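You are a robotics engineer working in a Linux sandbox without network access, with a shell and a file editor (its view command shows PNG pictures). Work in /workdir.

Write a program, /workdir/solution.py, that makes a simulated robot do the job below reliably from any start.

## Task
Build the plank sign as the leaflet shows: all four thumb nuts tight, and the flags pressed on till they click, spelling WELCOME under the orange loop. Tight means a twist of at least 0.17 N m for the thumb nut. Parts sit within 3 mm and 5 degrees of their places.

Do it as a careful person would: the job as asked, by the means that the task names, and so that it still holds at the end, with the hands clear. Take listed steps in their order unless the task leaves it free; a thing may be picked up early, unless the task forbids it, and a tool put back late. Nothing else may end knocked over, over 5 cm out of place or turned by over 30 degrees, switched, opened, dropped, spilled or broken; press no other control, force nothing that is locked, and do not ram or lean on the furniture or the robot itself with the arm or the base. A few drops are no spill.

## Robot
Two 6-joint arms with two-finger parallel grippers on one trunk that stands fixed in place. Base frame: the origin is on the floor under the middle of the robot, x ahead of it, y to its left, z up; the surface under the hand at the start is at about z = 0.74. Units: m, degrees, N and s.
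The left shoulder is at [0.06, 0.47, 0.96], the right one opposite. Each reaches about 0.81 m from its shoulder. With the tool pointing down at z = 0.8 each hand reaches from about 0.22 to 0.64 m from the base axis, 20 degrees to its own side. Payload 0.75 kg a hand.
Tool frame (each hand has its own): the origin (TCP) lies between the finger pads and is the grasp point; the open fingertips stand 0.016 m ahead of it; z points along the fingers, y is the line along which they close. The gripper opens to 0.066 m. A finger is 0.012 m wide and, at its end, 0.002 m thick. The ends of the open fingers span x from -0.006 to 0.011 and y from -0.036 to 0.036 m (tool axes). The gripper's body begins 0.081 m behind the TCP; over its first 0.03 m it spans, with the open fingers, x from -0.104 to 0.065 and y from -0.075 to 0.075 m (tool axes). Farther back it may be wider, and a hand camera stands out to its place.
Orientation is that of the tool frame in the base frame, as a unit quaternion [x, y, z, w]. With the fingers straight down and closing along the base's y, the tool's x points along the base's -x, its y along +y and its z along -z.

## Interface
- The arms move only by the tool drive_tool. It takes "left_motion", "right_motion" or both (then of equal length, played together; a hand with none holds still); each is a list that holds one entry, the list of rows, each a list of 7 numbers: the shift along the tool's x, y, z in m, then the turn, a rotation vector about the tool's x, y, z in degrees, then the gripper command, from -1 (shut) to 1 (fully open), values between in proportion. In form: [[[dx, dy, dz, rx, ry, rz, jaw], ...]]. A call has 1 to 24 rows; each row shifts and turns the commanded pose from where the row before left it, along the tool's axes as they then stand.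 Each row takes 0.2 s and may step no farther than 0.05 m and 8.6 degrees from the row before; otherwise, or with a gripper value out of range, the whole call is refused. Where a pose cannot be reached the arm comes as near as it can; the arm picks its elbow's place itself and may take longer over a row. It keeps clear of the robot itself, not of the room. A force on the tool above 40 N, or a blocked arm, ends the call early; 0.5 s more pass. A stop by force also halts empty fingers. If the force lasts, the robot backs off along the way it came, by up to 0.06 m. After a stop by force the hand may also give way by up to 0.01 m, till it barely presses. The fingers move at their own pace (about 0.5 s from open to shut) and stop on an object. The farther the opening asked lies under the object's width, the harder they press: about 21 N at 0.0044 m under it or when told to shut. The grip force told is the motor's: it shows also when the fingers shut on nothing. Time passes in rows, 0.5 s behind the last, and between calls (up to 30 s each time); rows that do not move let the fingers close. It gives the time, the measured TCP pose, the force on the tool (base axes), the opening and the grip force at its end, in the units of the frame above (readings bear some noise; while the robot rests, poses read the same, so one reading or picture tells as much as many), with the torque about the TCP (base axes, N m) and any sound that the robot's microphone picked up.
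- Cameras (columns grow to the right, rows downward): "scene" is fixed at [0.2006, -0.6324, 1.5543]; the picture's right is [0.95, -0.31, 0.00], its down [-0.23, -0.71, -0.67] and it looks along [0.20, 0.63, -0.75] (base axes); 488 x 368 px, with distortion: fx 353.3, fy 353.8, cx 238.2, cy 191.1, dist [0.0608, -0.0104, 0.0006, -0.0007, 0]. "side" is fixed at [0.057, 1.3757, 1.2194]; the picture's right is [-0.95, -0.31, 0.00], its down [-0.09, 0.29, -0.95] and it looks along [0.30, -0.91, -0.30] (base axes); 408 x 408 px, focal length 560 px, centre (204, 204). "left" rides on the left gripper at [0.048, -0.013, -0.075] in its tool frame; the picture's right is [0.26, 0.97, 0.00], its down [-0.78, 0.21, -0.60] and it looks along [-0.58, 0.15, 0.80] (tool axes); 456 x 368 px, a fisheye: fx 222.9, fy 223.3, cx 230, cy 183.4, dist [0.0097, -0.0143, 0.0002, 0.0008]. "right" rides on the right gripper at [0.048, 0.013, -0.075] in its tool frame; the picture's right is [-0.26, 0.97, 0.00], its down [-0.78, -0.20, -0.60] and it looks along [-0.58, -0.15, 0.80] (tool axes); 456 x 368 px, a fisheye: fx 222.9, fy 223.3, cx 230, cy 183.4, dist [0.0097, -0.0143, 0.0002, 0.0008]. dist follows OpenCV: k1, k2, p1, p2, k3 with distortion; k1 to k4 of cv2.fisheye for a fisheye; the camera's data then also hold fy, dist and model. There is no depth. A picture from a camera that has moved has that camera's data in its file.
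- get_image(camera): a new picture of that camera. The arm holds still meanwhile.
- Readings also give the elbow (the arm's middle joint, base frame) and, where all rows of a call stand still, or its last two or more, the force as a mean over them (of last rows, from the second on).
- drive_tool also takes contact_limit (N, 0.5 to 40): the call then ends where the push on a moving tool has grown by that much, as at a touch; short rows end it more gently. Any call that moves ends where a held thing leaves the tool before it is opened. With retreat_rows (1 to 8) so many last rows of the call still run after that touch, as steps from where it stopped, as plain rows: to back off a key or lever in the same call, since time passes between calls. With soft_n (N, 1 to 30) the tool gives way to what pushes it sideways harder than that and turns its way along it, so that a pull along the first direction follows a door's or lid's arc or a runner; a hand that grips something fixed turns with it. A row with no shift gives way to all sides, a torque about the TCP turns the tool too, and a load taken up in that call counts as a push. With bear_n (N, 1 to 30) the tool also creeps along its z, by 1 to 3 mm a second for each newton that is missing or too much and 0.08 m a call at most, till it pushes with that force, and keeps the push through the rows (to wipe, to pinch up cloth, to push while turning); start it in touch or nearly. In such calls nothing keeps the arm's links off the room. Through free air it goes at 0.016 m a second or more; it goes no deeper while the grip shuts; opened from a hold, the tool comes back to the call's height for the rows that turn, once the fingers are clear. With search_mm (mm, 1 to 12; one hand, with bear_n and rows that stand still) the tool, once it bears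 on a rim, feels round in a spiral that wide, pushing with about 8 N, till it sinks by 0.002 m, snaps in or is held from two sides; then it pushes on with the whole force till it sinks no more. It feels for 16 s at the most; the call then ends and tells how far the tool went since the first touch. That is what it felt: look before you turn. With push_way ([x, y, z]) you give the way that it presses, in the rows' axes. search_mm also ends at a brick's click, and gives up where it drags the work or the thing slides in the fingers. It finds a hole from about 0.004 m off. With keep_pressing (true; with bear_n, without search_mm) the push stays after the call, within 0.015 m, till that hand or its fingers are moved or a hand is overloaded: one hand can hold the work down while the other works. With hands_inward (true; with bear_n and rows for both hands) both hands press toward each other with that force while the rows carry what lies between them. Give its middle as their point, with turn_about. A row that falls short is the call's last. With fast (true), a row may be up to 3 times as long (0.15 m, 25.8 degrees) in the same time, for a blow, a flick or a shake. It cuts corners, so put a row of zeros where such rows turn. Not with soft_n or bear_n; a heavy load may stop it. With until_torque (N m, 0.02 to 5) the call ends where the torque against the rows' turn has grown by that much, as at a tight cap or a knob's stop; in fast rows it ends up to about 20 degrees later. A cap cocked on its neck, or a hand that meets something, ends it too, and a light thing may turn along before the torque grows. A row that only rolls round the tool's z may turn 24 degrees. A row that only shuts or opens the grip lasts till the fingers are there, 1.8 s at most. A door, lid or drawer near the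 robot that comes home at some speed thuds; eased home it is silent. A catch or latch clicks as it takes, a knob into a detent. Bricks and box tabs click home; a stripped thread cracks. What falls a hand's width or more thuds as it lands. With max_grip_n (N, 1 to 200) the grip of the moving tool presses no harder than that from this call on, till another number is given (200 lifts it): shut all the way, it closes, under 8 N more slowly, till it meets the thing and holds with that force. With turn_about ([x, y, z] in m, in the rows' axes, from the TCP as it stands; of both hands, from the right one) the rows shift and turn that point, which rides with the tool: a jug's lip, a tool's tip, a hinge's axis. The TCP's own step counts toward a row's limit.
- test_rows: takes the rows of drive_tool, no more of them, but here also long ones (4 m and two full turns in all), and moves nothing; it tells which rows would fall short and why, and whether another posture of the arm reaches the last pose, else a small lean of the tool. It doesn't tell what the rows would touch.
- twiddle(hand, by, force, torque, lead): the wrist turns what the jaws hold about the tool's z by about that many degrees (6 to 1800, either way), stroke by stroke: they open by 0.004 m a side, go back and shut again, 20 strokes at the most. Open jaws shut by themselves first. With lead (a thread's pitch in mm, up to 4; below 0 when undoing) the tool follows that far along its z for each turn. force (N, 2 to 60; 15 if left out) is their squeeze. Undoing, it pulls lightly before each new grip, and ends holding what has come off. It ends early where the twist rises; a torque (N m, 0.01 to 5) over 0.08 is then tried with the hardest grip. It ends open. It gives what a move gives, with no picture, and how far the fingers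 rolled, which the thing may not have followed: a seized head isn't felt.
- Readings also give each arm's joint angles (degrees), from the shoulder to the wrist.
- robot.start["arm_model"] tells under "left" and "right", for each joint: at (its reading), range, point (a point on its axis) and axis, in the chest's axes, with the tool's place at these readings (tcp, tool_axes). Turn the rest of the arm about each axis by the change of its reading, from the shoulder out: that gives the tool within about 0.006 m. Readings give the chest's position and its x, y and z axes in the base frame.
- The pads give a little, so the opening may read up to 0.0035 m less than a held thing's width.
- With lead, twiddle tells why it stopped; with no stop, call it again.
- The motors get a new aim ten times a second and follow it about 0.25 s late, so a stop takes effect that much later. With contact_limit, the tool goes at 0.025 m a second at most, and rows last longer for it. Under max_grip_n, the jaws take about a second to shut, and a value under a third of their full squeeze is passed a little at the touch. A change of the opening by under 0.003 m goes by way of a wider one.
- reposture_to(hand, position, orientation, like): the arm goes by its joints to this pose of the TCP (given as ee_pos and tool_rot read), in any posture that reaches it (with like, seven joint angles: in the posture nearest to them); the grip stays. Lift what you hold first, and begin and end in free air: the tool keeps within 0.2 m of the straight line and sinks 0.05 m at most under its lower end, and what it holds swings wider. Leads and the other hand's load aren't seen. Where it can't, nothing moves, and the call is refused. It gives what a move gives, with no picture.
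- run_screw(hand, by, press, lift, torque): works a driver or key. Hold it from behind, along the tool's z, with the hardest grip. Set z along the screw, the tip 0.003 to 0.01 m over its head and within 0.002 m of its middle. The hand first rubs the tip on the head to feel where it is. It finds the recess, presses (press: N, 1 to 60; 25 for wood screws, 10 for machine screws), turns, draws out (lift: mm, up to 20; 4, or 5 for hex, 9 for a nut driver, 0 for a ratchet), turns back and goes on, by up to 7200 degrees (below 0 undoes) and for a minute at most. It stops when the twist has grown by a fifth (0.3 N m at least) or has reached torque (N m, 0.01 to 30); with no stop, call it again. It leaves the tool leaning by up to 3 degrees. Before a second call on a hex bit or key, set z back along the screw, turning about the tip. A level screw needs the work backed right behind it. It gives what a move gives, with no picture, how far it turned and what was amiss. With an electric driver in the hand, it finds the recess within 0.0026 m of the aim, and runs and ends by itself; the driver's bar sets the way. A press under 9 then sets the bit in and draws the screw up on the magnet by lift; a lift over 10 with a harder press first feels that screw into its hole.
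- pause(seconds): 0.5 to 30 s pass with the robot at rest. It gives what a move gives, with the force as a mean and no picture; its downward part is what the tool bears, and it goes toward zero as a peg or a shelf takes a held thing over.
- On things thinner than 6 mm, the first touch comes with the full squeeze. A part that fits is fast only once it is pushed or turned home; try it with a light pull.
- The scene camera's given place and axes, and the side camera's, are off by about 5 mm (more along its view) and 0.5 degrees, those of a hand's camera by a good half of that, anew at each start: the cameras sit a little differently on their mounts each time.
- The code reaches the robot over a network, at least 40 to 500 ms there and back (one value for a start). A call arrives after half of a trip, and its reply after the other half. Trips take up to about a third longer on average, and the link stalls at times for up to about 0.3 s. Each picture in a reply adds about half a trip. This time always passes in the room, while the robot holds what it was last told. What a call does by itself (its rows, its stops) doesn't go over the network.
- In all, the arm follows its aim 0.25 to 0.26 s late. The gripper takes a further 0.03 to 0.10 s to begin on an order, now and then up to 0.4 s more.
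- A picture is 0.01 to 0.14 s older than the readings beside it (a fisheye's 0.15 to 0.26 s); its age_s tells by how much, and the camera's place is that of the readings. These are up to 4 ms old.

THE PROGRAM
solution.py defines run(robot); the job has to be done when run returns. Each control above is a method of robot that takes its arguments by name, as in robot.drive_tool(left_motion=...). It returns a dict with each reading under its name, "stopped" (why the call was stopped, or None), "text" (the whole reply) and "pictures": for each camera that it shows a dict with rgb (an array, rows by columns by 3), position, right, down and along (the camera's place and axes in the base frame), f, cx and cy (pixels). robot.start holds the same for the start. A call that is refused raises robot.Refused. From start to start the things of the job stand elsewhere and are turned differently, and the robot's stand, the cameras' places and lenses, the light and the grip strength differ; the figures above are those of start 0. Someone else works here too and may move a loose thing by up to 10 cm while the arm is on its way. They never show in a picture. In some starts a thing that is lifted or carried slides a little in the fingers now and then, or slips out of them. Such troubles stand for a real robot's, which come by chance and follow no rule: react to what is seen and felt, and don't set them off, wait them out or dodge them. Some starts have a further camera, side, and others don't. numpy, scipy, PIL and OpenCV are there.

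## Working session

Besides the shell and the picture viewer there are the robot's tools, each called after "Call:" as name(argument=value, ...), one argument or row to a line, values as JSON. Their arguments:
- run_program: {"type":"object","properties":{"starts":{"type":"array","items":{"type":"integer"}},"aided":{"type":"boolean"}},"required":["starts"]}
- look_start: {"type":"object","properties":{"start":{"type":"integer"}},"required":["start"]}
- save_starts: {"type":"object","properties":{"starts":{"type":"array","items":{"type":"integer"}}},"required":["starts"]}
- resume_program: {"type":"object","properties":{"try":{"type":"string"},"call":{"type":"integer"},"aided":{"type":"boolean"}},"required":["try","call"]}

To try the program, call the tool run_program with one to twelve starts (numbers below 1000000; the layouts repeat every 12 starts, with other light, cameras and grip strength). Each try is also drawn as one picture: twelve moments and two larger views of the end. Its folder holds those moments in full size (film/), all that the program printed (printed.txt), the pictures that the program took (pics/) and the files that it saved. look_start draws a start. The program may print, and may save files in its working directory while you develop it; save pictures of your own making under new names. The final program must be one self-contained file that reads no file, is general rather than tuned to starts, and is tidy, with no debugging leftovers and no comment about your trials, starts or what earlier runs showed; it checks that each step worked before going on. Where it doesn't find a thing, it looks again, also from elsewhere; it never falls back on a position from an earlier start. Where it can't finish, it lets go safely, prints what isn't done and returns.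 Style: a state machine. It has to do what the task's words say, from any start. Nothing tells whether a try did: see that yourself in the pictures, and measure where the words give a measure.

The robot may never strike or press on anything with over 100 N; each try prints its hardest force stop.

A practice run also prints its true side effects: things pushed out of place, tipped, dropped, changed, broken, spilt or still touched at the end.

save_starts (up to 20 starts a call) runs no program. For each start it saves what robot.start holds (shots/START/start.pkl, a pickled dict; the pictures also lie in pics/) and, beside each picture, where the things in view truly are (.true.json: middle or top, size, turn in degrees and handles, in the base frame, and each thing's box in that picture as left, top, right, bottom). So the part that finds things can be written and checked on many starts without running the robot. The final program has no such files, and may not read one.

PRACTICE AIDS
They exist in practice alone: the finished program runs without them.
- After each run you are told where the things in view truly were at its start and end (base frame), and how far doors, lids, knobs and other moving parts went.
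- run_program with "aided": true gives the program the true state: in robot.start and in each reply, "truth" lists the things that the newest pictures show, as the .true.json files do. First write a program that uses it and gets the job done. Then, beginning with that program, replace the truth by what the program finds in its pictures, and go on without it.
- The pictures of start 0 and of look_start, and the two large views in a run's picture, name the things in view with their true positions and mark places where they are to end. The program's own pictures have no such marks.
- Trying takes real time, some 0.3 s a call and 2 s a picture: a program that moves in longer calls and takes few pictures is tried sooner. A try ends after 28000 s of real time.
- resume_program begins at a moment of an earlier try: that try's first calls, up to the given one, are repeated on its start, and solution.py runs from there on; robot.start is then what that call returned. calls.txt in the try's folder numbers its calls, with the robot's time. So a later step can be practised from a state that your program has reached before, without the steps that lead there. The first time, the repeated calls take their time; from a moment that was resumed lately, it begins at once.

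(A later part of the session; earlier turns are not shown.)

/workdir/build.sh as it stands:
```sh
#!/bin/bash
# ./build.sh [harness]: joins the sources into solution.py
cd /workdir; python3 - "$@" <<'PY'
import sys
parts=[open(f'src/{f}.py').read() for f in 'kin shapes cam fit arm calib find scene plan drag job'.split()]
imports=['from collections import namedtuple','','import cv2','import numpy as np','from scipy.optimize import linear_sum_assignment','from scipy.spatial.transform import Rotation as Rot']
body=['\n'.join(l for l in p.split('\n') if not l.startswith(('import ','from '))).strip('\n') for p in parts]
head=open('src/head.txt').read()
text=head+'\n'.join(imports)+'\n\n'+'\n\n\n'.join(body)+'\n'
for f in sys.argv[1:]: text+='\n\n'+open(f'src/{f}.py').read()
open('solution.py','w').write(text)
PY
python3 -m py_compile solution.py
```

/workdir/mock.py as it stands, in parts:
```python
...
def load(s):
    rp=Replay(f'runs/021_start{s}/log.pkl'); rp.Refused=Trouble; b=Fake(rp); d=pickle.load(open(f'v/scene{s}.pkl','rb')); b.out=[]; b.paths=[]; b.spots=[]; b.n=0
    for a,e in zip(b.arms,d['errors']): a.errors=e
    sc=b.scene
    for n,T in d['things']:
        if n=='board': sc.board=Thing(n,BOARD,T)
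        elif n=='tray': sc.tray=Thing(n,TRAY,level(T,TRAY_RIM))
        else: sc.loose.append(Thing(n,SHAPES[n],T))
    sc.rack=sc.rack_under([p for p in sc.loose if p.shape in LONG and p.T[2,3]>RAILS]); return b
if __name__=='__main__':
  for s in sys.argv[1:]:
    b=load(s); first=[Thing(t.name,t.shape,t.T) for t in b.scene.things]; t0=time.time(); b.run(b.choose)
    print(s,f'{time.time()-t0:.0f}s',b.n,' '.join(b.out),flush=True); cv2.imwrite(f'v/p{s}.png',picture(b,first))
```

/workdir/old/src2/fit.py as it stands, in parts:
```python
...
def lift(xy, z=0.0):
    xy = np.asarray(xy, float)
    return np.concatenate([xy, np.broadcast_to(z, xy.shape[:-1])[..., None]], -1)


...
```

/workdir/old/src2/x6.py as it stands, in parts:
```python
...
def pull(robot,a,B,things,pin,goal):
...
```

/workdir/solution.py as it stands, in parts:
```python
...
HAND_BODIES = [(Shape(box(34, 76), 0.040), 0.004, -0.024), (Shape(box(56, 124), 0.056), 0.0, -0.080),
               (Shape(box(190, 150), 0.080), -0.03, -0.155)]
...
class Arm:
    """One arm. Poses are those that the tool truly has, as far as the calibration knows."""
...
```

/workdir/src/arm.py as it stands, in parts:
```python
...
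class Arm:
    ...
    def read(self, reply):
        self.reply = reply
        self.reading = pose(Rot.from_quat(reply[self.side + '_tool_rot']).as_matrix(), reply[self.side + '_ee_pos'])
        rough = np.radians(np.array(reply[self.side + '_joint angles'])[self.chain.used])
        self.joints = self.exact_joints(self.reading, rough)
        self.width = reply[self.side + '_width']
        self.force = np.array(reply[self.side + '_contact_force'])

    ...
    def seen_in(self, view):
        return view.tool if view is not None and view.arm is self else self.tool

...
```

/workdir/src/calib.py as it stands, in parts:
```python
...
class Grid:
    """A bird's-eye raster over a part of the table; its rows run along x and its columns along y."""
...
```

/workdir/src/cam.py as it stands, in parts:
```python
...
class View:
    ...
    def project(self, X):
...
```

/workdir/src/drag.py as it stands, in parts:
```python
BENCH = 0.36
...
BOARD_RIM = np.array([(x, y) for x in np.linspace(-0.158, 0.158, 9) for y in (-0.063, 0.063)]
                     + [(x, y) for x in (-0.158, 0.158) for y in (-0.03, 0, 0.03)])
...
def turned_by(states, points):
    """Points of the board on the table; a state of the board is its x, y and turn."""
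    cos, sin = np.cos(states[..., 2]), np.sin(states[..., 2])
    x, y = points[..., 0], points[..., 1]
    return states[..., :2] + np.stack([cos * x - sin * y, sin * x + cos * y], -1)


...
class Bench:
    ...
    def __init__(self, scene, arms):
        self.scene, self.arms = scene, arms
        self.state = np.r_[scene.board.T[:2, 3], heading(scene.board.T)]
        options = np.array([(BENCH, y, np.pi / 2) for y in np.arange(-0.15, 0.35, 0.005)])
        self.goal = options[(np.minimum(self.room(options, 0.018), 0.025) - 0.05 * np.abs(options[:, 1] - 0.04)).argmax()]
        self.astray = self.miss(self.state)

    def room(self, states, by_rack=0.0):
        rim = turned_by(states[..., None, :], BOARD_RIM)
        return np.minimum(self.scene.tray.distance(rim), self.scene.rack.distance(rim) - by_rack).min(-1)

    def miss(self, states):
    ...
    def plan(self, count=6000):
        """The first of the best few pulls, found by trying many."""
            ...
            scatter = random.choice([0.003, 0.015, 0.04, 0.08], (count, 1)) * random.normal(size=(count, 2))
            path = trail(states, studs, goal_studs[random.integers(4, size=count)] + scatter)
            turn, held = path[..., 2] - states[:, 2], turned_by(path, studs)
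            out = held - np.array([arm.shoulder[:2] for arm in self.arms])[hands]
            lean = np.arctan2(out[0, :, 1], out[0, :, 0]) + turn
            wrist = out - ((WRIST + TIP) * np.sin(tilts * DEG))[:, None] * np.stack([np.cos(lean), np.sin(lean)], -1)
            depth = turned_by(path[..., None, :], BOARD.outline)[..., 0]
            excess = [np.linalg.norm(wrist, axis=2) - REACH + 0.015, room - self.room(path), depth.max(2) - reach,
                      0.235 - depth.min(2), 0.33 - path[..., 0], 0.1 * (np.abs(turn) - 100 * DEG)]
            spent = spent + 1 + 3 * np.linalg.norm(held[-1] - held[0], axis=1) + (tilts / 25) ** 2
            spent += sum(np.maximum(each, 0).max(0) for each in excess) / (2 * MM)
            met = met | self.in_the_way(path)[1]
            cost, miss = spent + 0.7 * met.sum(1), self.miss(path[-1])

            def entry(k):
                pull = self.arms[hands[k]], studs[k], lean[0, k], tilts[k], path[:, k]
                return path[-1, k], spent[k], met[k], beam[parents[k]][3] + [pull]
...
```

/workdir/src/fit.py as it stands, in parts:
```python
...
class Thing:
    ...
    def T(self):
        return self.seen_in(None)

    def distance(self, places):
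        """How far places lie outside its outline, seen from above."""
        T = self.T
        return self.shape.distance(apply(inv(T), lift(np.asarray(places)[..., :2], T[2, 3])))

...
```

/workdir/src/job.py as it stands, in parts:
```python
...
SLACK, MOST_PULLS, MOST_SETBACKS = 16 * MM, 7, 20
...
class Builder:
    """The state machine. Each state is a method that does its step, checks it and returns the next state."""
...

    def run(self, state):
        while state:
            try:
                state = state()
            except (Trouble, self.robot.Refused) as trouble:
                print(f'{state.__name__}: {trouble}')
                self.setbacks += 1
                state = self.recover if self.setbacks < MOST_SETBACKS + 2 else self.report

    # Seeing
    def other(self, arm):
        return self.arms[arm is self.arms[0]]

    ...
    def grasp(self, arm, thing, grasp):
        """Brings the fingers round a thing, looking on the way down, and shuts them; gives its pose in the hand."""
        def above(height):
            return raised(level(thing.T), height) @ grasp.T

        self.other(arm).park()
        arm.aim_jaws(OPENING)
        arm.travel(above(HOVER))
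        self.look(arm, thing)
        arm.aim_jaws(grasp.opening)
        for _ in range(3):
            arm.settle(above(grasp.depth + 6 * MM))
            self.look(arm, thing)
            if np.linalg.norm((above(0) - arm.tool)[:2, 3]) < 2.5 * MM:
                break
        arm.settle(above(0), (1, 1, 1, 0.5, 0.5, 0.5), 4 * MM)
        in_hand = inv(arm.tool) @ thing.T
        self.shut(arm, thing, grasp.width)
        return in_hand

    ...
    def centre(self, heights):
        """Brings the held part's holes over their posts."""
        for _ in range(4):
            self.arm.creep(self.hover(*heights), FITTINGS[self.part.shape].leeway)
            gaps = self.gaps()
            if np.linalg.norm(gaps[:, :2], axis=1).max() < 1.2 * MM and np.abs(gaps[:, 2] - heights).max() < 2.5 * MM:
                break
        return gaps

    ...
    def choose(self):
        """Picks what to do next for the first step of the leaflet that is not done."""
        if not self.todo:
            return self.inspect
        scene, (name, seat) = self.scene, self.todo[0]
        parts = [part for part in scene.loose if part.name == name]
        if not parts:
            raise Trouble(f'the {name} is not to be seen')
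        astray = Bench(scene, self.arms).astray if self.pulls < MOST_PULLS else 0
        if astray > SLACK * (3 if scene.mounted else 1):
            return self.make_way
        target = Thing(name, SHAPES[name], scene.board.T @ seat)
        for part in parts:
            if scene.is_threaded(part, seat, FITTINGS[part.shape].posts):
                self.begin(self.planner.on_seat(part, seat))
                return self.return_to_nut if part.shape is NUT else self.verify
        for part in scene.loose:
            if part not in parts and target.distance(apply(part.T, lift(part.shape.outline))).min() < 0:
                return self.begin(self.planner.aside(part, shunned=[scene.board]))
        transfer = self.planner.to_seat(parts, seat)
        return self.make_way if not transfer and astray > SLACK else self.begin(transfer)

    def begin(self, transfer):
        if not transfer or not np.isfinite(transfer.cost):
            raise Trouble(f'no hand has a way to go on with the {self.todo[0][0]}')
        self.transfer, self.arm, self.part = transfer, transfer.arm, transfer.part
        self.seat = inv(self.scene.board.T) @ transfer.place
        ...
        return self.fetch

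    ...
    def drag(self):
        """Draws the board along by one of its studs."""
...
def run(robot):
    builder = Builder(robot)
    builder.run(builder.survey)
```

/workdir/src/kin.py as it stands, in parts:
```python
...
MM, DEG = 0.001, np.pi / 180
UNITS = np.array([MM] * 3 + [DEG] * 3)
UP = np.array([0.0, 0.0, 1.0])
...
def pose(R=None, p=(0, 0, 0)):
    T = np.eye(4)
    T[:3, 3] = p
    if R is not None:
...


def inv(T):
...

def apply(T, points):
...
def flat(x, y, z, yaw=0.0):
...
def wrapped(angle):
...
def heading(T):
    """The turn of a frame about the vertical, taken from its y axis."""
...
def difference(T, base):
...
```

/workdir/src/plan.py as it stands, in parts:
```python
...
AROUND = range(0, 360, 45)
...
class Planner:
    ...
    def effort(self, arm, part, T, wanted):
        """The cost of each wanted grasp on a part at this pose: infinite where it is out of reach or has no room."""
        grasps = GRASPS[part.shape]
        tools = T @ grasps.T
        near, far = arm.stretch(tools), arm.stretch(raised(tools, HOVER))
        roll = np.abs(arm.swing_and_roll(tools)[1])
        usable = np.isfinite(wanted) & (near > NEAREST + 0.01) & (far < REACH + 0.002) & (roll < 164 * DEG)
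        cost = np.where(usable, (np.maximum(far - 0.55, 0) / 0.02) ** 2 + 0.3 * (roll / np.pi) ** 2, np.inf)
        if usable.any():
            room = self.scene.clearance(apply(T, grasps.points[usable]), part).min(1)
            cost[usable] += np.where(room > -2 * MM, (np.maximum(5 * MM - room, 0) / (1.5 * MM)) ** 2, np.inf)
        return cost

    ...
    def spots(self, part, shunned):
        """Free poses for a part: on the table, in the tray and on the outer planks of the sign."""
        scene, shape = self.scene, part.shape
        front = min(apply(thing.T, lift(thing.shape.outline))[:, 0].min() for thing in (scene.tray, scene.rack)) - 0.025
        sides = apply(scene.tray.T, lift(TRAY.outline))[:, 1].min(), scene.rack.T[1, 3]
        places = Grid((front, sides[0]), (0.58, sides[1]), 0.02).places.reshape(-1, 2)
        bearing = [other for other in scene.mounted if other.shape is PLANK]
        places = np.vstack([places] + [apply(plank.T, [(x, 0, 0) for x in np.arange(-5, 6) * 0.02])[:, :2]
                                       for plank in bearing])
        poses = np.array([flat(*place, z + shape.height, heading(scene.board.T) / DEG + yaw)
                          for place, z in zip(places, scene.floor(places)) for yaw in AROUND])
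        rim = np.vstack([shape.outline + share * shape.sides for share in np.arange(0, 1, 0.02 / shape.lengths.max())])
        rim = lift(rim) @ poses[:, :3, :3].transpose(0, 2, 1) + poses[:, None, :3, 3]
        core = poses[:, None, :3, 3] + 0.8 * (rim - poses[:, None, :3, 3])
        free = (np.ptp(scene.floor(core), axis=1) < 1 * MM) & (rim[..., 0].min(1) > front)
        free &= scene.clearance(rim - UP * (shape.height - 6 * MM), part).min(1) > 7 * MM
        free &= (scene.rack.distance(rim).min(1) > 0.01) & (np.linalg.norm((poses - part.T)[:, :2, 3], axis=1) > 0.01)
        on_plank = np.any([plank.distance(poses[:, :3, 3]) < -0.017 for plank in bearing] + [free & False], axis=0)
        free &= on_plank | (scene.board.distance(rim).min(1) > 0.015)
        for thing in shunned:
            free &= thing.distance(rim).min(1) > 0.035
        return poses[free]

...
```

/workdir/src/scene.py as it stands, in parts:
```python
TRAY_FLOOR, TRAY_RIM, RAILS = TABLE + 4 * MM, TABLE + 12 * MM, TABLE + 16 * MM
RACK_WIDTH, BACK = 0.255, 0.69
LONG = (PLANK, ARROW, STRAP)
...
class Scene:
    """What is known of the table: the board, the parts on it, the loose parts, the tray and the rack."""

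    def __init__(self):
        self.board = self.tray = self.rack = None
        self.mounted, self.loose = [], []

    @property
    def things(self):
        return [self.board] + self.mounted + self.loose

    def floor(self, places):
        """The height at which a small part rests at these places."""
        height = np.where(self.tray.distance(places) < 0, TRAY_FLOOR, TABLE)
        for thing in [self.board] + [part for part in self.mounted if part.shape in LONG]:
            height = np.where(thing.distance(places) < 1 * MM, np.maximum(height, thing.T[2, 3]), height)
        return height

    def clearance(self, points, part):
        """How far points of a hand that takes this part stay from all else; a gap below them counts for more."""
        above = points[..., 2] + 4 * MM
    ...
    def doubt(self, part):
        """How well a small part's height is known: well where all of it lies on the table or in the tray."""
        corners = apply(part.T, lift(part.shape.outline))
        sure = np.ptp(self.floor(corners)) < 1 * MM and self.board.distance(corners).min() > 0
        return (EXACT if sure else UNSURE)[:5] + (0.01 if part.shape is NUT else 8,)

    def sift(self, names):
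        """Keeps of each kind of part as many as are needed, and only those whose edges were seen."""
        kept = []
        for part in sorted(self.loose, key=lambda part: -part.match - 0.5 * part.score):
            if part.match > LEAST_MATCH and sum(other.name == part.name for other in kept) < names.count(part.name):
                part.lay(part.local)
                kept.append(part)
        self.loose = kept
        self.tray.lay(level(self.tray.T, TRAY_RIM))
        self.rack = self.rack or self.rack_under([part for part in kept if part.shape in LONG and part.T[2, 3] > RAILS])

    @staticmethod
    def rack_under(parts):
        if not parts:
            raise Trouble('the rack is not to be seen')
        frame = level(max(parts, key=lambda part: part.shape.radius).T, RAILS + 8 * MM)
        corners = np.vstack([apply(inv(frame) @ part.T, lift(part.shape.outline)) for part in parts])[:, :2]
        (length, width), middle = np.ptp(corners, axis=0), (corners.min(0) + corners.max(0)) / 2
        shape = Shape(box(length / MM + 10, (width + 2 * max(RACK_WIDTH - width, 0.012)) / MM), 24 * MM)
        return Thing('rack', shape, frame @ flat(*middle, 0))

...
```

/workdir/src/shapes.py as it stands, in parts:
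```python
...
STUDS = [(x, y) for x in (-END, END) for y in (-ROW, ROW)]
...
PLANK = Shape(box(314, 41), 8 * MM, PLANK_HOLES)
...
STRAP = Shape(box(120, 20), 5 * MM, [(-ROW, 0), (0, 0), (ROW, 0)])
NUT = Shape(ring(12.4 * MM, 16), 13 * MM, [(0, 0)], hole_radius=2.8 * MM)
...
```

View /workdir/v/a.png

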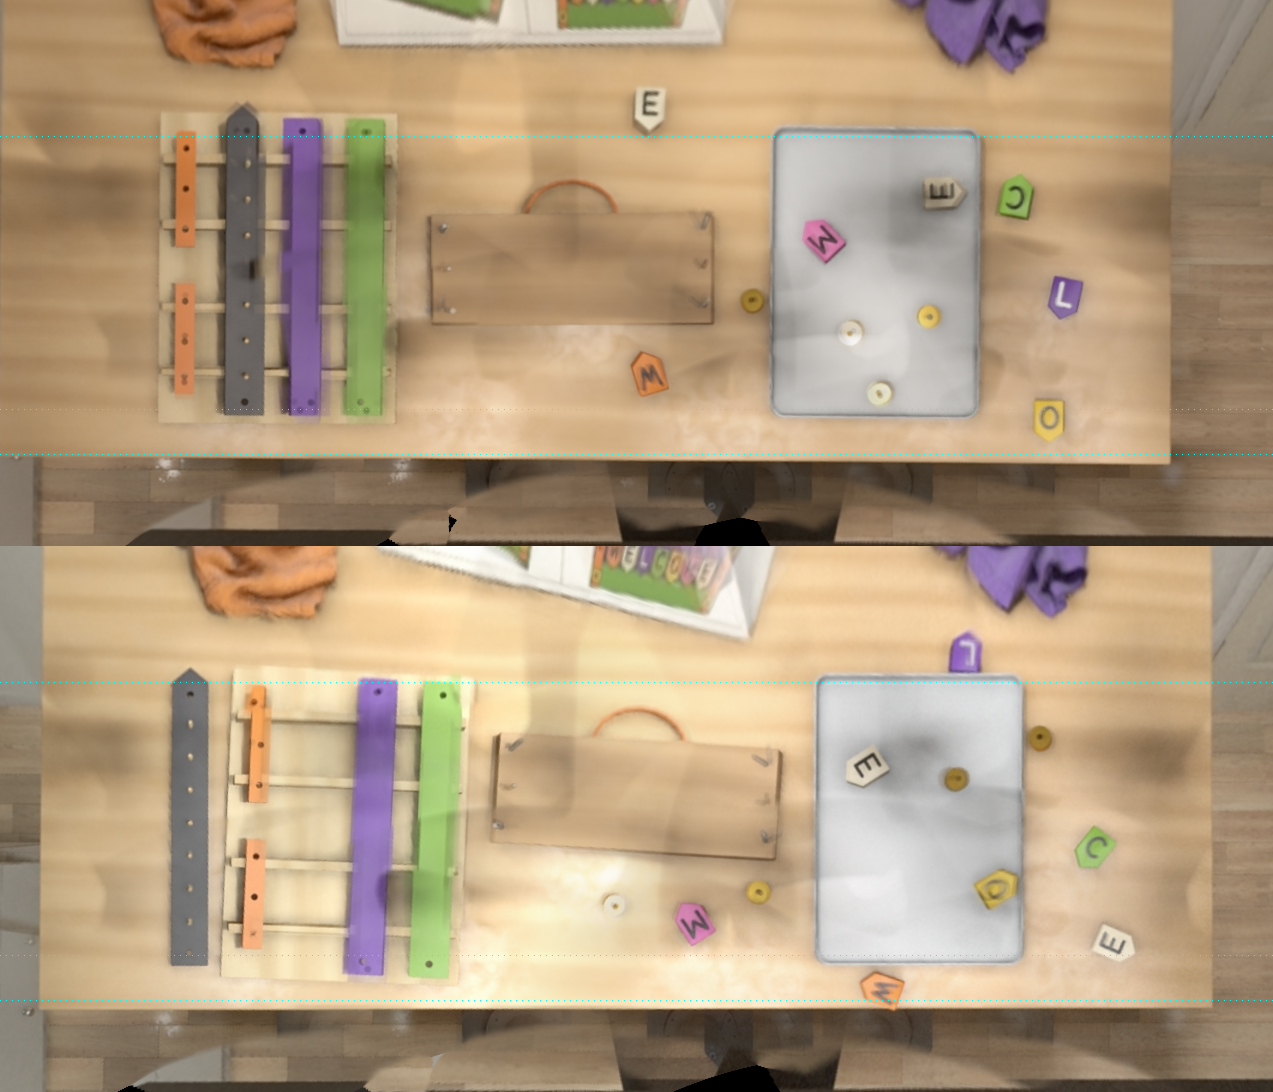

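```bash
cd /workdir && python3 - <<'E'
import re
def sub(f,a,b):
    s=open(f).read(); assert s.count(a)==1,(f,a,s.count(a)); open(f,'w').write(s.replace(a,b))
sub('src/scene.py',"RACK_WIDTH, BACK = 0.255, 0.69","RACK_WIDTH, BACK = 0.245, 0.69")
sub('src/scene.py',"max(RACK_WIDTH - width, 0.012)","max(RACK_WIDTH - width, 0.015)")
sub('src/scene.py',"self.board = self.tray = self.rack = None","self.board = self.tray = self.rack = self.front = None")
sub('src/scene.py',"""        self.rack = self.rack or self.rack_under([part for part in kept if part.shape in LONG and part.T[2, 3] > RAILS])
""","""        if not self.rack:
            self.rack = self.rack_under([part for part in kept if part.shape in LONG and part.T[2, 3] > RAILS])
            self.front = min(thing.corners[:, 0].min() for thing in kept + [self.tray, self.rack])
""")
sub('src/scene.py',"""        corners = apply(part.T, lift(part.shape.outline))
        sure = np.ptp(self.floor(corners)) < 1 * MM and self.board.distance(corners).min() > 0""","""        sure = np.ptp(self.floor(part.corners)) < 1 * MM and self.board.distance(part.corners).min() > 0""")
sub('src/scene.py',"corners = np.vstack([apply(inv(frame) @ part.T, lift(part.shape.outline)) for part in parts])[:, :2]","corners = apply(inv(frame), np.vstack([part.corners for part in parts]))[:, :2]")
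sub('src/fit.py','''    def distance(self, places):
        """How far places''','''    @property
    def corners(self):
        return apply(self.T, lift(self.shape.outline))

    def distance(self, places):
        """How far places''')
sub('src/job.py',"target.distance(apply(part.T, lift(part.shape.outline))).min() < 0","target.distance(part.corners).min() < 0")
sub('src/plan.py',"roll < 164 * DEG","roll < 168 * DEG")
s=open('src/plan.py').read()
a=s.index("        front = min(apply(thing.T"); b=s.index("        for thing in shunned:")
s=s[:a]+'''        places = Grid((scene.front, scene.tray.corners[:, 1].min()), (0.58, scene.rack.T[1, 3]), 0.02).places
        bearing = [other for other in scene.mounted if other.shape is PLANK]
        places = np.vstack([places.reshape(-1, 2)]
                           + [apply(plank.T, lift(np.outer(np.arange(-5, 6), (0.02, 0))))[:, :2] for plank in bearing])
        poses = np.array([flat(*place, z + shape.height, heading(scene.board.T) / DEG + yaw)
                          for place, z in zip(places, scene.floor(places)) for yaw in AROUND])
        outline = np.vstack([shape.outline + share * shape.sides for share in np.arange(0, 1, 0.02 / shape.lengths.max())])
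        rim, core = (lift(points) @ poses[:, :3, :3].transpose(0, 2, 1) + poses[:, None, :3, 3]
                     for points in (np.r_[outline, outline * [1, 0]], np.clip(0.8 * shape.outline, -0.016, 0.016)))
        free = (np.ptp(scene.floor(core), axis=1) < 1 * MM) & (core[..., 0].min(1) > scene.front + 8 * MM)
        free &= scene.clearance(rim - UP * (shape.height - 6 * MM), part).min(1) > 7 * MM
        free &= (scene.rack.distance(rim).min(1) > 0.01) & (np.linalg.norm((poses - part.T)[:, :2, 3], axis=1) > 0.01)
        on_plank = np.any([plank.distance(poses[:, :3, 3]) < -0.019 for plank in bearing] + [free & False], axis=0)
        free &= on_plank | (scene.board.distance(rim).min(1) > 0.015)
'''+s[b:]
open('src/plan.py','w').write(s)
s=open('src/drag.py').read()
a=s.index("        options = np.array"); b=s.index("        self.astray")
s=s[:a]+'''        options = lift(Grid((scene.front + 0.045, -0.15), (0.4, 0.35), 5 * MM).places.reshape(-1, 2), np.pi / 2)
        self.goal = options[(self.drawback(options) + np.abs(options[:, 0] - BENCH) / 10).argmin()]
        self.amiss = self.drawback(self.state) - self.drawback(self.goal)
'''+s[b:]
s=s.replace('''    def room(self, states, by_rack=0.0):
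        rim = turned_by(states[..., None, :], BOARD_RIM)
        return np.minimum(self.scene.tray.distance(rim), self.scene.rack.distance(rim) - by_rack).min(-1)
''','''    def room(self, states):
        rim = turned_by(states[..., None, :], BOARD_RIM)
        return np.minimum(self.scene.tray.distance(rim), self.scene.rack.distance(rim)).min(-1)

    def drawback(self, states):
        """By how much a place lacks room, the studs lie too far from the hands and the middle from the left hand."""
        studs, (left, right) = turned_by(states[..., None, :], np.array(STUDS)), (arm.shoulder[:2] for arm in self.arms)
        far = np.minimum(np.linalg.norm(studs - left, axis=-1), np.linalg.norm(studs - right, axis=-1)).max(-1)
        return (np.maximum(0.024 - self.room(states), 0) + np.maximum(far - 0.54, 0)
                + np.maximum(np.linalg.norm(states[..., :2] - left, axis=-1) - 0.52, 0) / 2)
''')
s=s.replace("0.235 - depth.min(2), 0.33 - path[..., 0]","self.scene.front - 0.03 - depth.min(2), self.goal[0] - 0.015 - path[..., 0]")
s=s.replace("        self.amiss = self.drawback(self.state) - self.drawback(self.goal)\n","")
s=s.replace("for _ in range(3):\n            parents","for _ in range(4):\n            parents")
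open('src/drag.py','w').write(s)
sub('src/job.py',"return self.make_way if not transfer and astray > SLACK else self.begin(transfer)","return self.make_way if not transfer and astray > 5 * MM else self.begin(transfer)")
sub('mock.py',"return b\n","sc.front=min(t.corners[:,0].min() for t in sc.loose+[sc.tray,sc.rack]); return b\n")
E
export OMP_NUM_THREADS=1; (python3 mock.py 0 1 2 3 4 5 > v/m1.txt 2>&1 &  python3 mock.py 6 7 8 9 10 11 > v/m2.txt 2>&1; wait); cat v/m1.txt v/m2.txt; python3 mont.py v/a.png 3 1 v/p{0..11}.png
```

```text
0 38s 27 W>l16:6 pulll12(room 20 ->396,173,-65) pulll12(room 16 ->328,177,-88) pu=l0:0 bl>l0:5 bl=l0:0 gr=l0:0 st=l0:1 st=l0:1 nu>r0:4 nu=l0:0 nu>r0:5 nu=l0:0 nu=r0:0 nu>r8:4 nu=l0:0 W=l16:4 E>r16:6 E=l0:0 L>r0:5 L=l0:0 C>r0:6 C=l0:1 O>r0:5 O=l0:0 M>r0:5 M=l0:0 E>l43:10 E=l0:0
1 35s 25 M>r0:4 nu>r8:5 pullr0(room 11 ->378,-24,-112) pulll0(room 21 ->328,-3,-90) pu=l0:1 bl=l0:0 gr=l0:0 st=l0:1 st>l8:6 st=r0:1 nu>r8:5 nu=l0:0 nu>r8:5 nu=l0:0 nu=r0:0 nu>r37:9 nu=r0:0 W>r8:6 W=l0:0 E=r16:3 L=r8:1 C>r16:7 C=r0:1 O>r24:6 O=r0:0 M=r0:0 E=r16:3
2 34s 22 O>r0:4 nu>r0:4 pulll0(room 24 ->380,68,-11) pullr0(room 24 ->392,-9,20) pullr12(room 42 ->428,-15,33) pulll24(room 8 ->325,-8,73) pulll0(room 14 ->285,-17,88) pu=l0:0 bl=l0:0 gr=l0:0 st>l0:6 st=r0:1 st=l0:1 nu=r0:0 nu=r0:0 nu>r0:5 nu=l0:0 nu>r24:6 nu=l0:0 W=r0:0 E=r0:0 L=r0:0 C=r0:1 O=r0:0 M=r8:1 E>r24:6 E=l0:0
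3 48s 27 M>r8:5 nu>l16:5 nu>r0:4 pulll0(room 18 ->414,92,-69) pullr0(room 19 ->368,90,-90) pu=l0:0 bl=l0:0 gr=l0:0 st=l0:1 st>l0:6 st=r0:1 nu>r0:5 nu=l0:0 nu>r0:5 nu=l0:0 nu=r0:0 nu=r0:0 W>r0:5 W=l0:0 E>r0:5 E=l0:0 L>r16:6 L=l0:0 C>r0:6 C=l0:1 O>r0:5 O=l0:0 M=r8:1 E=r0:0
4 30s 25 C>r0:4 nu>r8:5 pulll24(room 17 ->433,47,-61) pullr0(room 20 ->363,49,-90) pu=l0:0 bl=l0:0 gr=l0:0 st=l0:1 st>l0:6 st=r0:1 nu>r0:5 nu=l0:0 nu>r0:5 nu=l0:0 nu=r0:0 nu>r24:6 nu=r0:0 W>r8:5 W=l0:0 E>r0:5 E=l0:0 L>r8:6 L=l0:0 C=r8:3 O=r8n:3 M=r0:0 E=r0:0
5 22s 23 pulll12(room 15 ->421,48,74) pulll0(room 22 ->371,45,93) pullr0(room 28 ->364,44,89) pu=l0:0 bl=l0:0 gr=l0:0 st>l0:6 st=r0:1 st=l0:1 nu=r0:0 nu=r0:0 nu>r0:5 nu=l0:0 nu>r0:5 nu=l0:0 W=r0:0 E>r0:4 E=r0:0 L=r0n:4 C=r8:3 O>r16:6 O=l0:0 M>r31:8 M=l0:0 E>r37:10 E=l8:1
6 61s 29 nu>r0:4 nu>r0:4 nu>r24:6 pulll0(room 17 ->412,121,-69) pullr12(room 15 ->361,92,-89) pu=l0:0 bl>l0:5 bl=l0:0 gr=l0:0 st=l0:1 st>l0:7 st=r8:2 nu>r0:5 nu=l0:0 nu>r0:4 nu=l0:0 nu=r0:0 nu>r8:5 nu=r0:0 W>r0:5 W=l0:0 E>r0:5 E=l0:0 L>r0:5 L=l0:0 C>r0:5 C=l0:1 O>r37:9 O=l0:0 M=r8:1 E=r0:1
7 62s 30 C>r16:5 L>r16:5 nu>r0:4 W>l31:8 E>r0:4 pulll0(room 21 ->451,202,-170) pulll0(room 19 ->460,100,-128) pulll0(room 15 ->363,95,-90) pu=l0:0 bl>l0:5 bl=l0:0 gr=l0:0 st=l0:1 st=l16:6 nu>r0:5 nu=l0:0 nu>r0:5 nu=l0:0 nu>r37:8 nu=r0:0 nu>r37:8 nu=r0:0 W>r16:5 W=l0:0 E>r0:5 E=l0:0 L>r0:5 L=l0:0 C>r0:5 C=l0:1 O=r16:4 M=r8:1 E=r0:0
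8 28s 23 O>r0:4 pulll0(room 78 ->462,5,-161) pulll0(room 42 ->407,76,-187) pullr0(room 38 ->448,-15,215) pulll12(room 18 ->352,1,-107) pulll0(room 28 ->312,12,-91) pu=l0:0 bl=l0:0 gr=l0:0 st=l0:1 st>l8:6 st=r0:1 nu>r8:5 nu=l0:0 nu>r8:5 nu=l0:0 nu=r0:0 nu=r0:0 W>r8:5 W=l0:0 E=r16:4 L>r31:8 L=l0:0 C=r8:3 O=r0:1 M=r0:0 E>r0n:9 E=r0:0
9 39s 30 E>r16:5 nu>r0:4 pulll0(room 17 ->412,116,-70) pullr12(room 18 ->368,91,-89) pu=l0:0 bl>l0:5 bl=l0:0 gr=l0:0 st=l0:1 st>l0:6 st=r0:1 nu>r0:4 nu=l0:0 nu>r0:5 nu=l0:0 nu>r8:5 nu=r0:0 nu>r37:9 nu=r0:0 W>r8:5 W=l0:0 E>r0:5 E=l0:0 L>l37:9 L=l0:0 C>r0:6 C=l0:1 O>r0:5 O=l0:0 M>r0:5 M=l0:0 E=r0:0
10 34s 25 M>r0:4 O>r8:5 nu>l0:4 pullr0(room 26 ->378,7,-112) pulll0(room 19 ->334,34,-90) pu=l0:0 bl=l0:0 gr=l0:0 st=l0:1 st>l0:6 st=r0:1 nu=l0:0 nu>r0:4 nu=l0:0 nu=r0:0 nu=r0:0 W>r24:7 W=l0:0 E>r0:5 E=l0:0 L>r37:9 L=l0:0 C=r8:2 O=r0:0 M=r0:1 E>r24:7 E=r0:0
11 23s 20 C>r0:4 pulll0(room 21 ->396,54,-1) pullr0(room 21 ->451,-9,33) pullr0(room 49 ->487,23,23) pulll24(room -3 ->275,-19,88) pu=l0:0 bl=l0:0 gr=l0:0 st>l0:6 st=r0:1 st=l0:1 nu=r0:0 nu=r0:1 nu>r16:6 nu=l0:0 nu>r24:6 nu=l0:0 W=r0:0 E=r0:0 L=r0:1 C=r0n:3 O=r0:0 M=r8:1 E=r16:3
```

View /workdir/v/a.png

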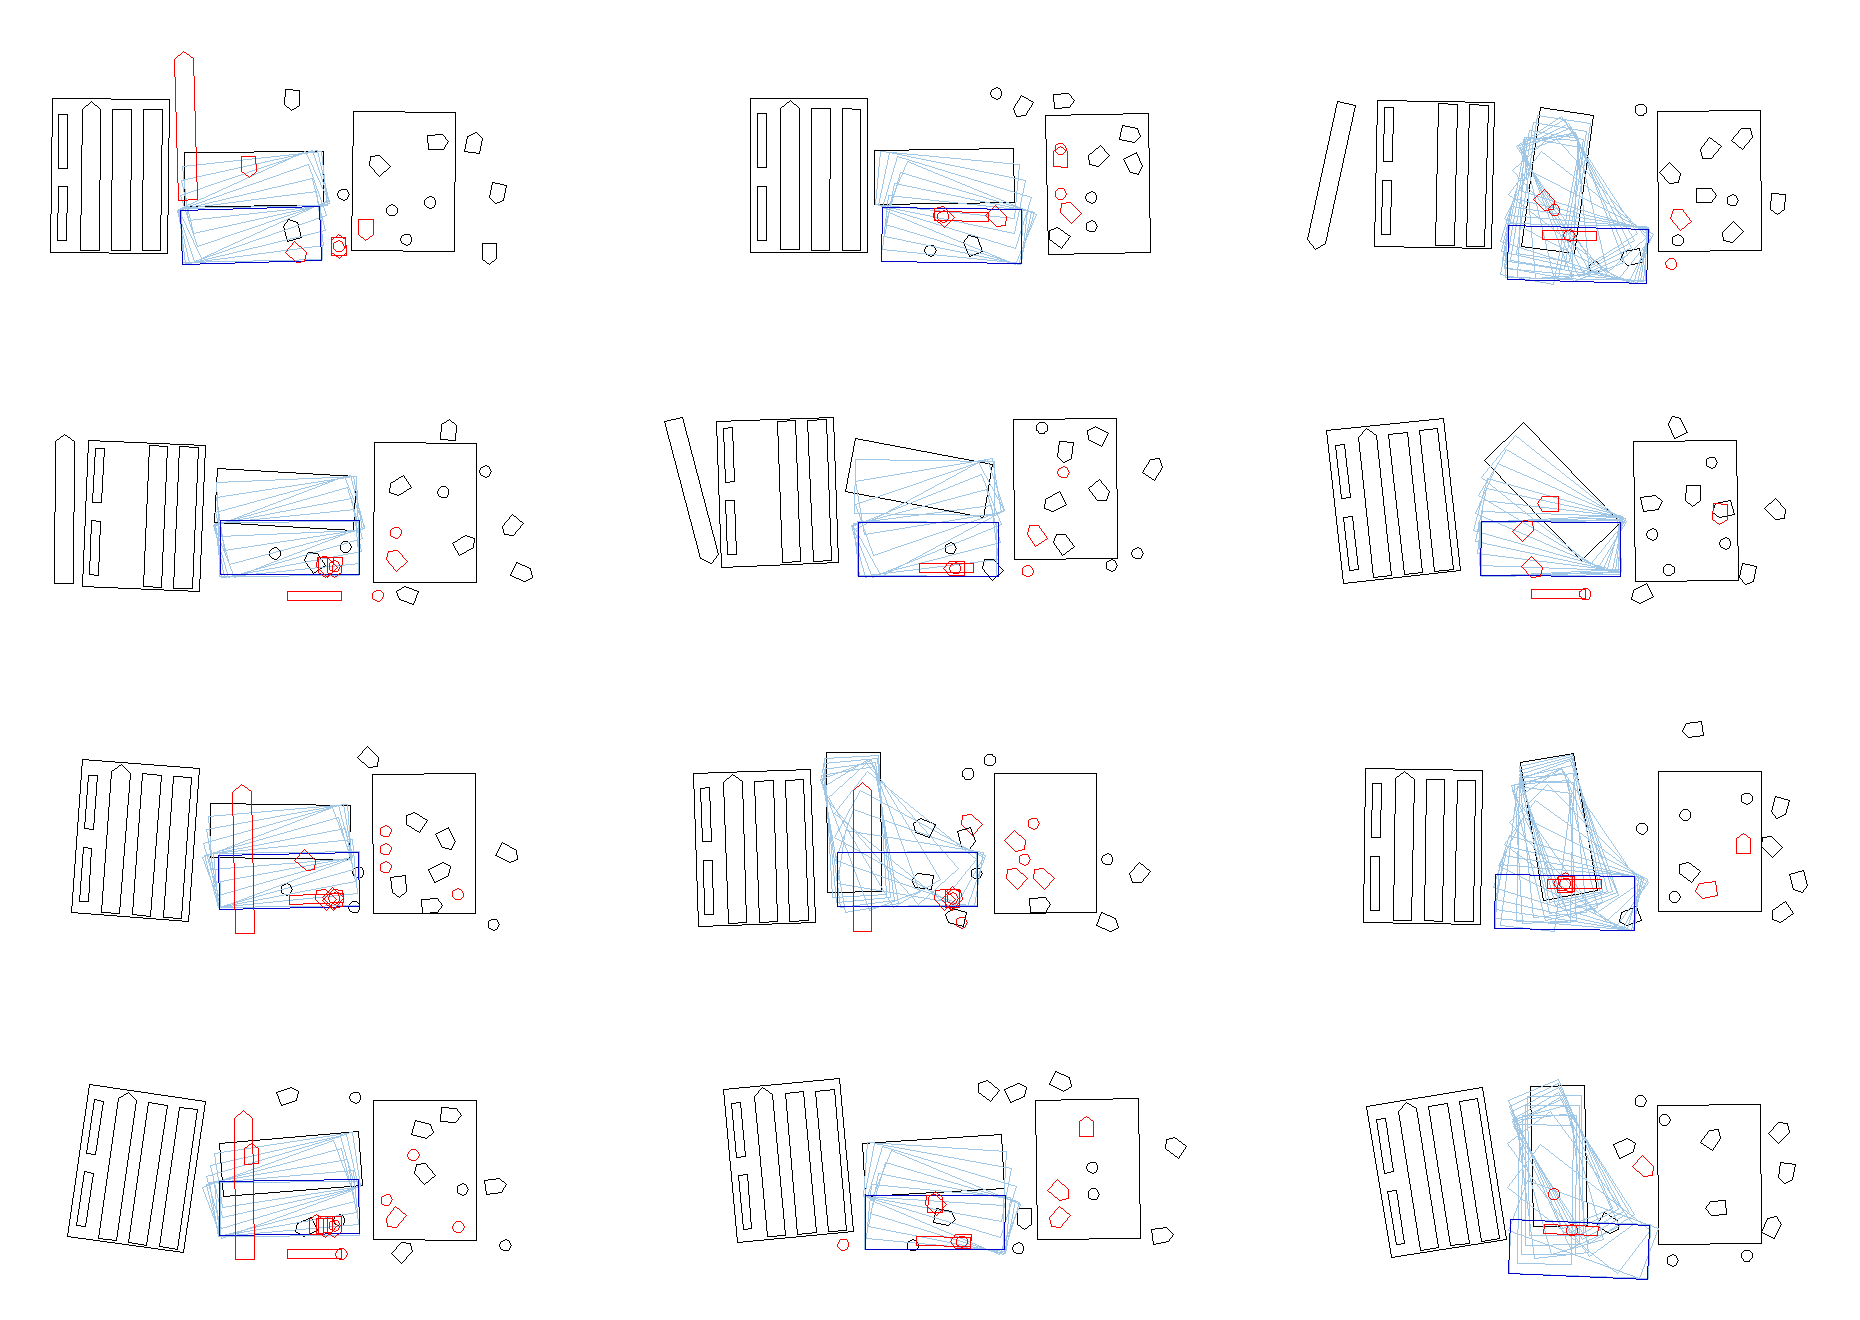

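```bash
cd /workdir && cat > ed.py <<'E'
def sub(f,a,b):
    f=f if '.' in f else f'src/{f}.py'
    s=open(f).read(); assert s.count(a)==1,(f,a,s.count(a)); open(f,'w').write(s.replace(a,b))
def between(f,a,b,new):
    f=f if '.' in f else f'src/{f}.py'
    s=open(f).read(); assert s.count(a)==1,(f,a,s.count(a)); i=s.index(a); j=s.index(b,i); open(f,'w').write(s[:i]+new+s[j:])
E
python3 - <<'E'
from ed import *
sub('drag',"Grid((scene.front + 0.045, -0.15), (0.4, 0.35), 5 * MM)","Grid((max(scene.front + 0.045, 0.325), -0.15), (0.4, 0.35), 5 * MM)")
sub('plan',"        free &= scene.clearance(rim - UP","        free &= rim[..., 0].max(1) < BACK - 0.04\n        free &= scene.clearance(rim - UP")
sub('job','''    def run(self, state):
        while state:
            try:
                state = state()
            except (Trouble, self.robot.Refused) as trouble:
                print(f'{state.__name__}: {trouble}')
                self.setbacks += 1
                state = self.recover if self.setbacks < MOST_SETBACKS + 2 else self.report
''','''    def step(self, state):
        try:
            return state()
        except (Trouble, self.robot.Refused) as trouble:
            print(f'{state.__name__}: {trouble}')
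            self.setbacks += 1
            return self.recover if self.setbacks < MOST_SETBACKS + 2 else self.report
''')
sub('job',"    builder.run(builder.survey)","    state = builder.survey\n    while state:\n        state = builder.step(state)")
sub('mock.py',"b.run(b.choose)","st=b.choose\n    while st: st=b.step(st)")
E
cat > src/x.py <<'E'
import pickle, time, os, traceback, builtins, json
np.set_printoptions(precision=1,suppress=True,linewidth=200)
G=globals()
OUT=None
def print(*a): builtins.print(*a,file=OUT)
def f1(a): return '['+' '.join(f'{x:.1f}' for x in np.ravel(a))+']'
class Spy:
    def __init__(s,r): s.r=r; s.start=r.start; s.Refused=r.Refused; s.truth=r.start.get('truth'); s.n=0; s.log=[]; s.clock=0
    def __getattr__(s,n):
        def f(**k):
            s.n+=1
            o=getattr(s.r,n)(**k)
            if n=='get_image': s.truth=o.get('truth')
            s.clock=o.get('clock',s.clock)
            s.log.append(dict(kind=n,args=k,reply=o))
            t=' ; '.join(x for x in o['text'].split('\n') if not x.startswith(('left_','right_','clock','chest','left joints','right joints','stops so far','stopped in')))
            if n!='get_image' and (t or o['stopped']): print(f'   >{s.n}',t[:150],'|',(o['stopped'] or '')[:100])
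            return o
        return f
class Put(pickle.Pickler):
    def persistent_id(s,o):
        if isinstance(o,Spy): return 'robot'
        if isinstance(o,(Shape,type)):
            for k,v in G.items():
                if v is o: return k
            for i,(sh,_,_) in enumerate(HAND_BODIES):
                if sh is o: return i
class Get(pickle.Unpickler):
    def persistent_load(s,k): return s.robot if k=='robot' else HAND_BODIES[k][0] if isinstance(k,int) else G[k]
def restore(path,robot):
    u=Get(open(path,'rb')); u.robot=robot; b,name,robot.n=u.load(); return b,getattr(b,name)
def draw(v,scale=2,gam=.8):
    im=np.ascontiguousarray(((v.rgb.clip(0,255)[:,:,::-1]/255)**gam*255*(0.55+0.45*v.clear[...,None])).astype(np.uint8)); im=cv2.resize(im,None,fx=scale,fy=scale,interpolation=cv2.INTER_CUBIC)
    for g in getattr(v,'groups',[]):
        u=v.project(apply(inv(v.T)@g.thing.seen_in(v),g.P))
        for p,h in zip((u+.5)*scale-.5,g.hit): cv2.circle(im,(int(p[0]*16),int(p[1]*16)),12,(255,255,0) if h else (0,0,255),-1,cv2.LINE_AA,4)
    return im
NM=dict(W='orange l',E='cream',L='purple l',C='green l',O='yellow',M='pink')
def true_of(truth,thing):
    best=None
    for t in truth or []:
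        n=t['name']; x,y,z=t['centre']; yaw=t['yaw']; top=t['foot_top_z'][1]
        if NM.get(thing.name,thing.name) not in n: continue
        if 'board' in n: T=flat(x,y,.754,yaw)@pose(None,(0,-.0205,0))
        elif 'black' in n: T=flat(x,y,z+.0003,yaw)@pose(None,(-.0085,0,0))
        elif 'plank' in n: T=flat(x,y,z+.004,yaw)
        elif 'strap' in n: T=flat(x,y,z+.0025,yaw+90)
        elif 'nut' in n: T=flat(x,y,z+.0065,yaw)
        else: T=flat(x,y,z+.006,yaw)@pose(None,(0,.003,0))
        d=np.linalg.norm((T-thing.T)[:2,3])
        if d<.06 and (best is None or d<best[0]): best=d,T,t['tilt']
    return best
def versus(b,thing,view=None):
    """estimate minus truth; for parts on or over the board both relative to the board"""
    r=true_of(b.robot.truth,thing)
    if not r: return ''
    T,U=thing.seen_in(view),r[1]; rb=true_of(b.robot.truth,b.scene.board)
    sym={PLANK:2,STRAP:2,NUT:0}.get(thing.shape,1); ang=lambda A,B:wrapped((heading(A)-heading(B))*sym)/sym/DEG if sym else 0
    if thing.parent is not None and rb and b.scene.board.distance(T[:3,3])<0:
        T,U=inv(b.scene.board.T)@T,inv(rb[1])@U
        return f'err{f1(np.r_[(T-U)[:3,3]/MM,ang(T,U)])} trueoff{f1(np.r_[(U-b.seat)[:3,3]/MM,ang(U,b.seat)])} tilt {r[2]}'
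    return f'err{f1(np.r_[(T-U)[:3,3]/MM,ang(T,U)])}'
_look,_gaps,_adjust,_shut,_twist=Builder.look,Builder.gaps,adjust,Builder.shut,Arm.twist
LAST=[]
def adjust(views,*a,**k): LAST[:]=views; return _adjust(views,*a,**k)
def look(b,arm,thing,watcher=None,extra=()):
    before=thing.T
    try: return _look(b,arm,thing,watcher,extra)
    finally:
        cv2.imwrite(f'o{b.robot.n:04d}.jpg',np.hstack([draw(v) for v in LAST[:2]]))
        s=f'  {b.robot.n} look {thing.name[:6]} m{thing.match:.2f}/{thing.support:.0f} mv{f1((difference(thing.T,before)/UNITS)[[0,1,2,5]])} {versus(b,thing)} F{f1(arm.force)}'
        for t in list(extra)+[arm.held]*bool(arm.held): s+=f' || {t.name[:6]} m{t.match:.2f}/{t.support:.0f} {versus(b,t,LAST[0])}'
        print(s)
def gaps(b):
    g=_gaps(b); print('      gaps',f1(g[0]/MM),f1(g[1]/MM),'hand',f1(difference(b.part.local,inv(b.transfer.grasp.T))/UNITS),f'w{b.arm.width/MM:.1f}'); return g
def shut(arm,thing,width):
    try: _shut(arm,thing,width)
    finally: print(f'      shut {arm.width/MM:.1f} of {width/MM:.1f} F{f1(arm.force)}')
_roll=Arm.roll_to
def roll_to(a,angle,*x,**k):
    r=_roll(a,angle,*x,**k); print(f'      roll {angle/DEG:.0f} at {a.joints[5]*a.clockwise/DEG:.0f} twist {a.twist:.3f} tq {a.reply[a.side+"_wrist_torque"][2]} w{a.width/MM:.1f} F{f1(a.force)}'); return r
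Builder.look,Builder.gaps,Builder.shut,Arm.roll_to=look,gaps,staticmethod(shut),roll_to
def announce(b,name):
    s=f'{b.robot.n} t={b.robot.clock:.0f} {name.upper()}'
    if name=='fetch':
        t=b.transfer; s+=f' {t.part.name} {t.arm.side} tilt {np.degrees(np.arccos(np.clip(-t.grasp.T[2,2],-1,1))):.0f} open {(t.grasp.opening-t.grasp.width)/MM:.0f} cost {t.cost:.1f} from {f1(t.part.T[:3,3]/MM)} to {f1(t.place[:3,3]/MM)} {"mount" if t.mounts else "relay"}'
    if name=='drag': s+=f' {b.pull.arm.side} {f1(b.pull.path[0]/UNITS[[0,1,5]])} -> {f1(b.pull.path[-1]/UNITS[[0,1,5]])}'
    print(s)
def run(robot):
    global OUT
    OUT=open('out.txt','w',buffering=1)
    robot=Spy(robot); conf=json.load(open('/workdir/v/conf.json'))
    if robot.start.get('clock',0)>0: b,state=restore(conf['resume'],robot); state=getattr(b,conf.get('state') or state.__name__)
    else: b=Builder(robot); state=b.survey
    try:
        while state:
            name=state.__name__; announce(b,name); n=robot.n; t0=time.process_time()
            Put(open(f'c{n:04d}_{name}.pkl','wb')).dump((b,name,n))
            if b.setbacks>conf.get('setbacks',99) or len(b.todo)<=conf.get('left',-1): break
            try: state=b.step(state)
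            finally:
                if robot.log: pickle.dump(robot.log,open(f'l{n:04d}_{name}.pkl','wb')); robot.log=[]
            if name=='survey': print('   ',' '.join(f'{t.name[:2]} m{t.match:.2f}' for t in b.scene.things if t),f'cpu {time.process_time()-t0:.0f}')
    except Exception: print(traceback.format_exc())
    builtins.print('setbacks',b.setbacks,'todo',len(b.todo))
E
echo '{"setbacks":1}' > v/conf.json; ./build.sh x; export OMP_NUM_THREADS=1; (python3 mock.py 0 2 > v/m1.txt 2>&1 &  python3 mock.py 8 11 > v/m2.txt 2>&1; wait); cut -c1-330 v/m1.txt v/m2.txt; head -5 runs/021_start0/calls.txt
```

```text
0 33s 27 W>l16:6 pulll0(room 25 ->396,168,-65) pulll12(room 20 ->327,173,-88) pu=l0:0 bl>l0:5 bl=l0:0 gr=l0:0 st=l0:1 st=l0:1 nu>r0:5 nu=l0:0 nu>r0:5 nu=l0:0 nu=r0:0 nu>r8:4 nu=l0:0 W=l16:4 E>r16:6 E=l0:0 L>r0:5 L=l0:0 C>r0:6 C=l0:1 O>r0:5 O=l0:0 M>r0:5 M=l0:0 E>l43:10 E=l0:0
2 42s 22 O>r0:4 nu>r0:4 pulll12(room 20 ->416,60,-13) pulll0(room 21 ->410,61,-11) pullr0(room 22 ->398,-46,27) pullr0(room 17 ->453,-30,39) pulll24(room 13 ->424,-18,52) pullr0(room 13 ->422,-4,50) pulll0(room 12 ->321,-9,89) pu=l0:0 bl=l0:0 gr=l8:1 st>l0:6 st=r0:1 st=l0:1 nu=r0:0 nu=r0:0 nu>r0:5 nu=l0:0 nu>r24:6 nu=l0:0 W=r0:0
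8 33s 24 O>r0:4 pulll0(room 55 ->401,-13,-153) pullr0(room 41 ->450,-2,-138) pulll12(room 18 ->328,16,-90) pu=l0:0 bl=l0:0 gr=l0:0 st=l0:1 st>l0:6 st=r0:1 nu>r0:5 nu=l0:0 nu>r0:5 nu=l0:0 nu=r0:0 nu=r0:0 W>r0:5 W=l0:0 E=r16:4 L>r31:8 L=l0:0 C>r8:5 C=r0:1 O=r0:1 M=r0:0 E>r0n:9 E=r0:0
11 25s 21 C>r0:4 pulll0(room 26 ->450,45,-2) pulll34BAD(room 27 ->404,10,16) pullr0(room 30 ->480,6,38) pulll24(room -0 ->339,-20,89) pu=l0:0 bl=l0:1 gr=l8:1 st>l0:6 st=r0:1 st=l0:1 nu=r0:0 nu=r0:1 nu>r16:6 nu=l0:0 nu>r24:6 nu=l0:0 W=r0:0 E=r0:0 L=r0:1 C=r0:1 O=r8:1 M=r8:3 E>r16:6 E=l0:0
1 2.5 s drive_tool
2 4.5 s drive_tool
3 4.7 s get_image
4 7.2 s drive_tool
5 7.4 s get_image
```

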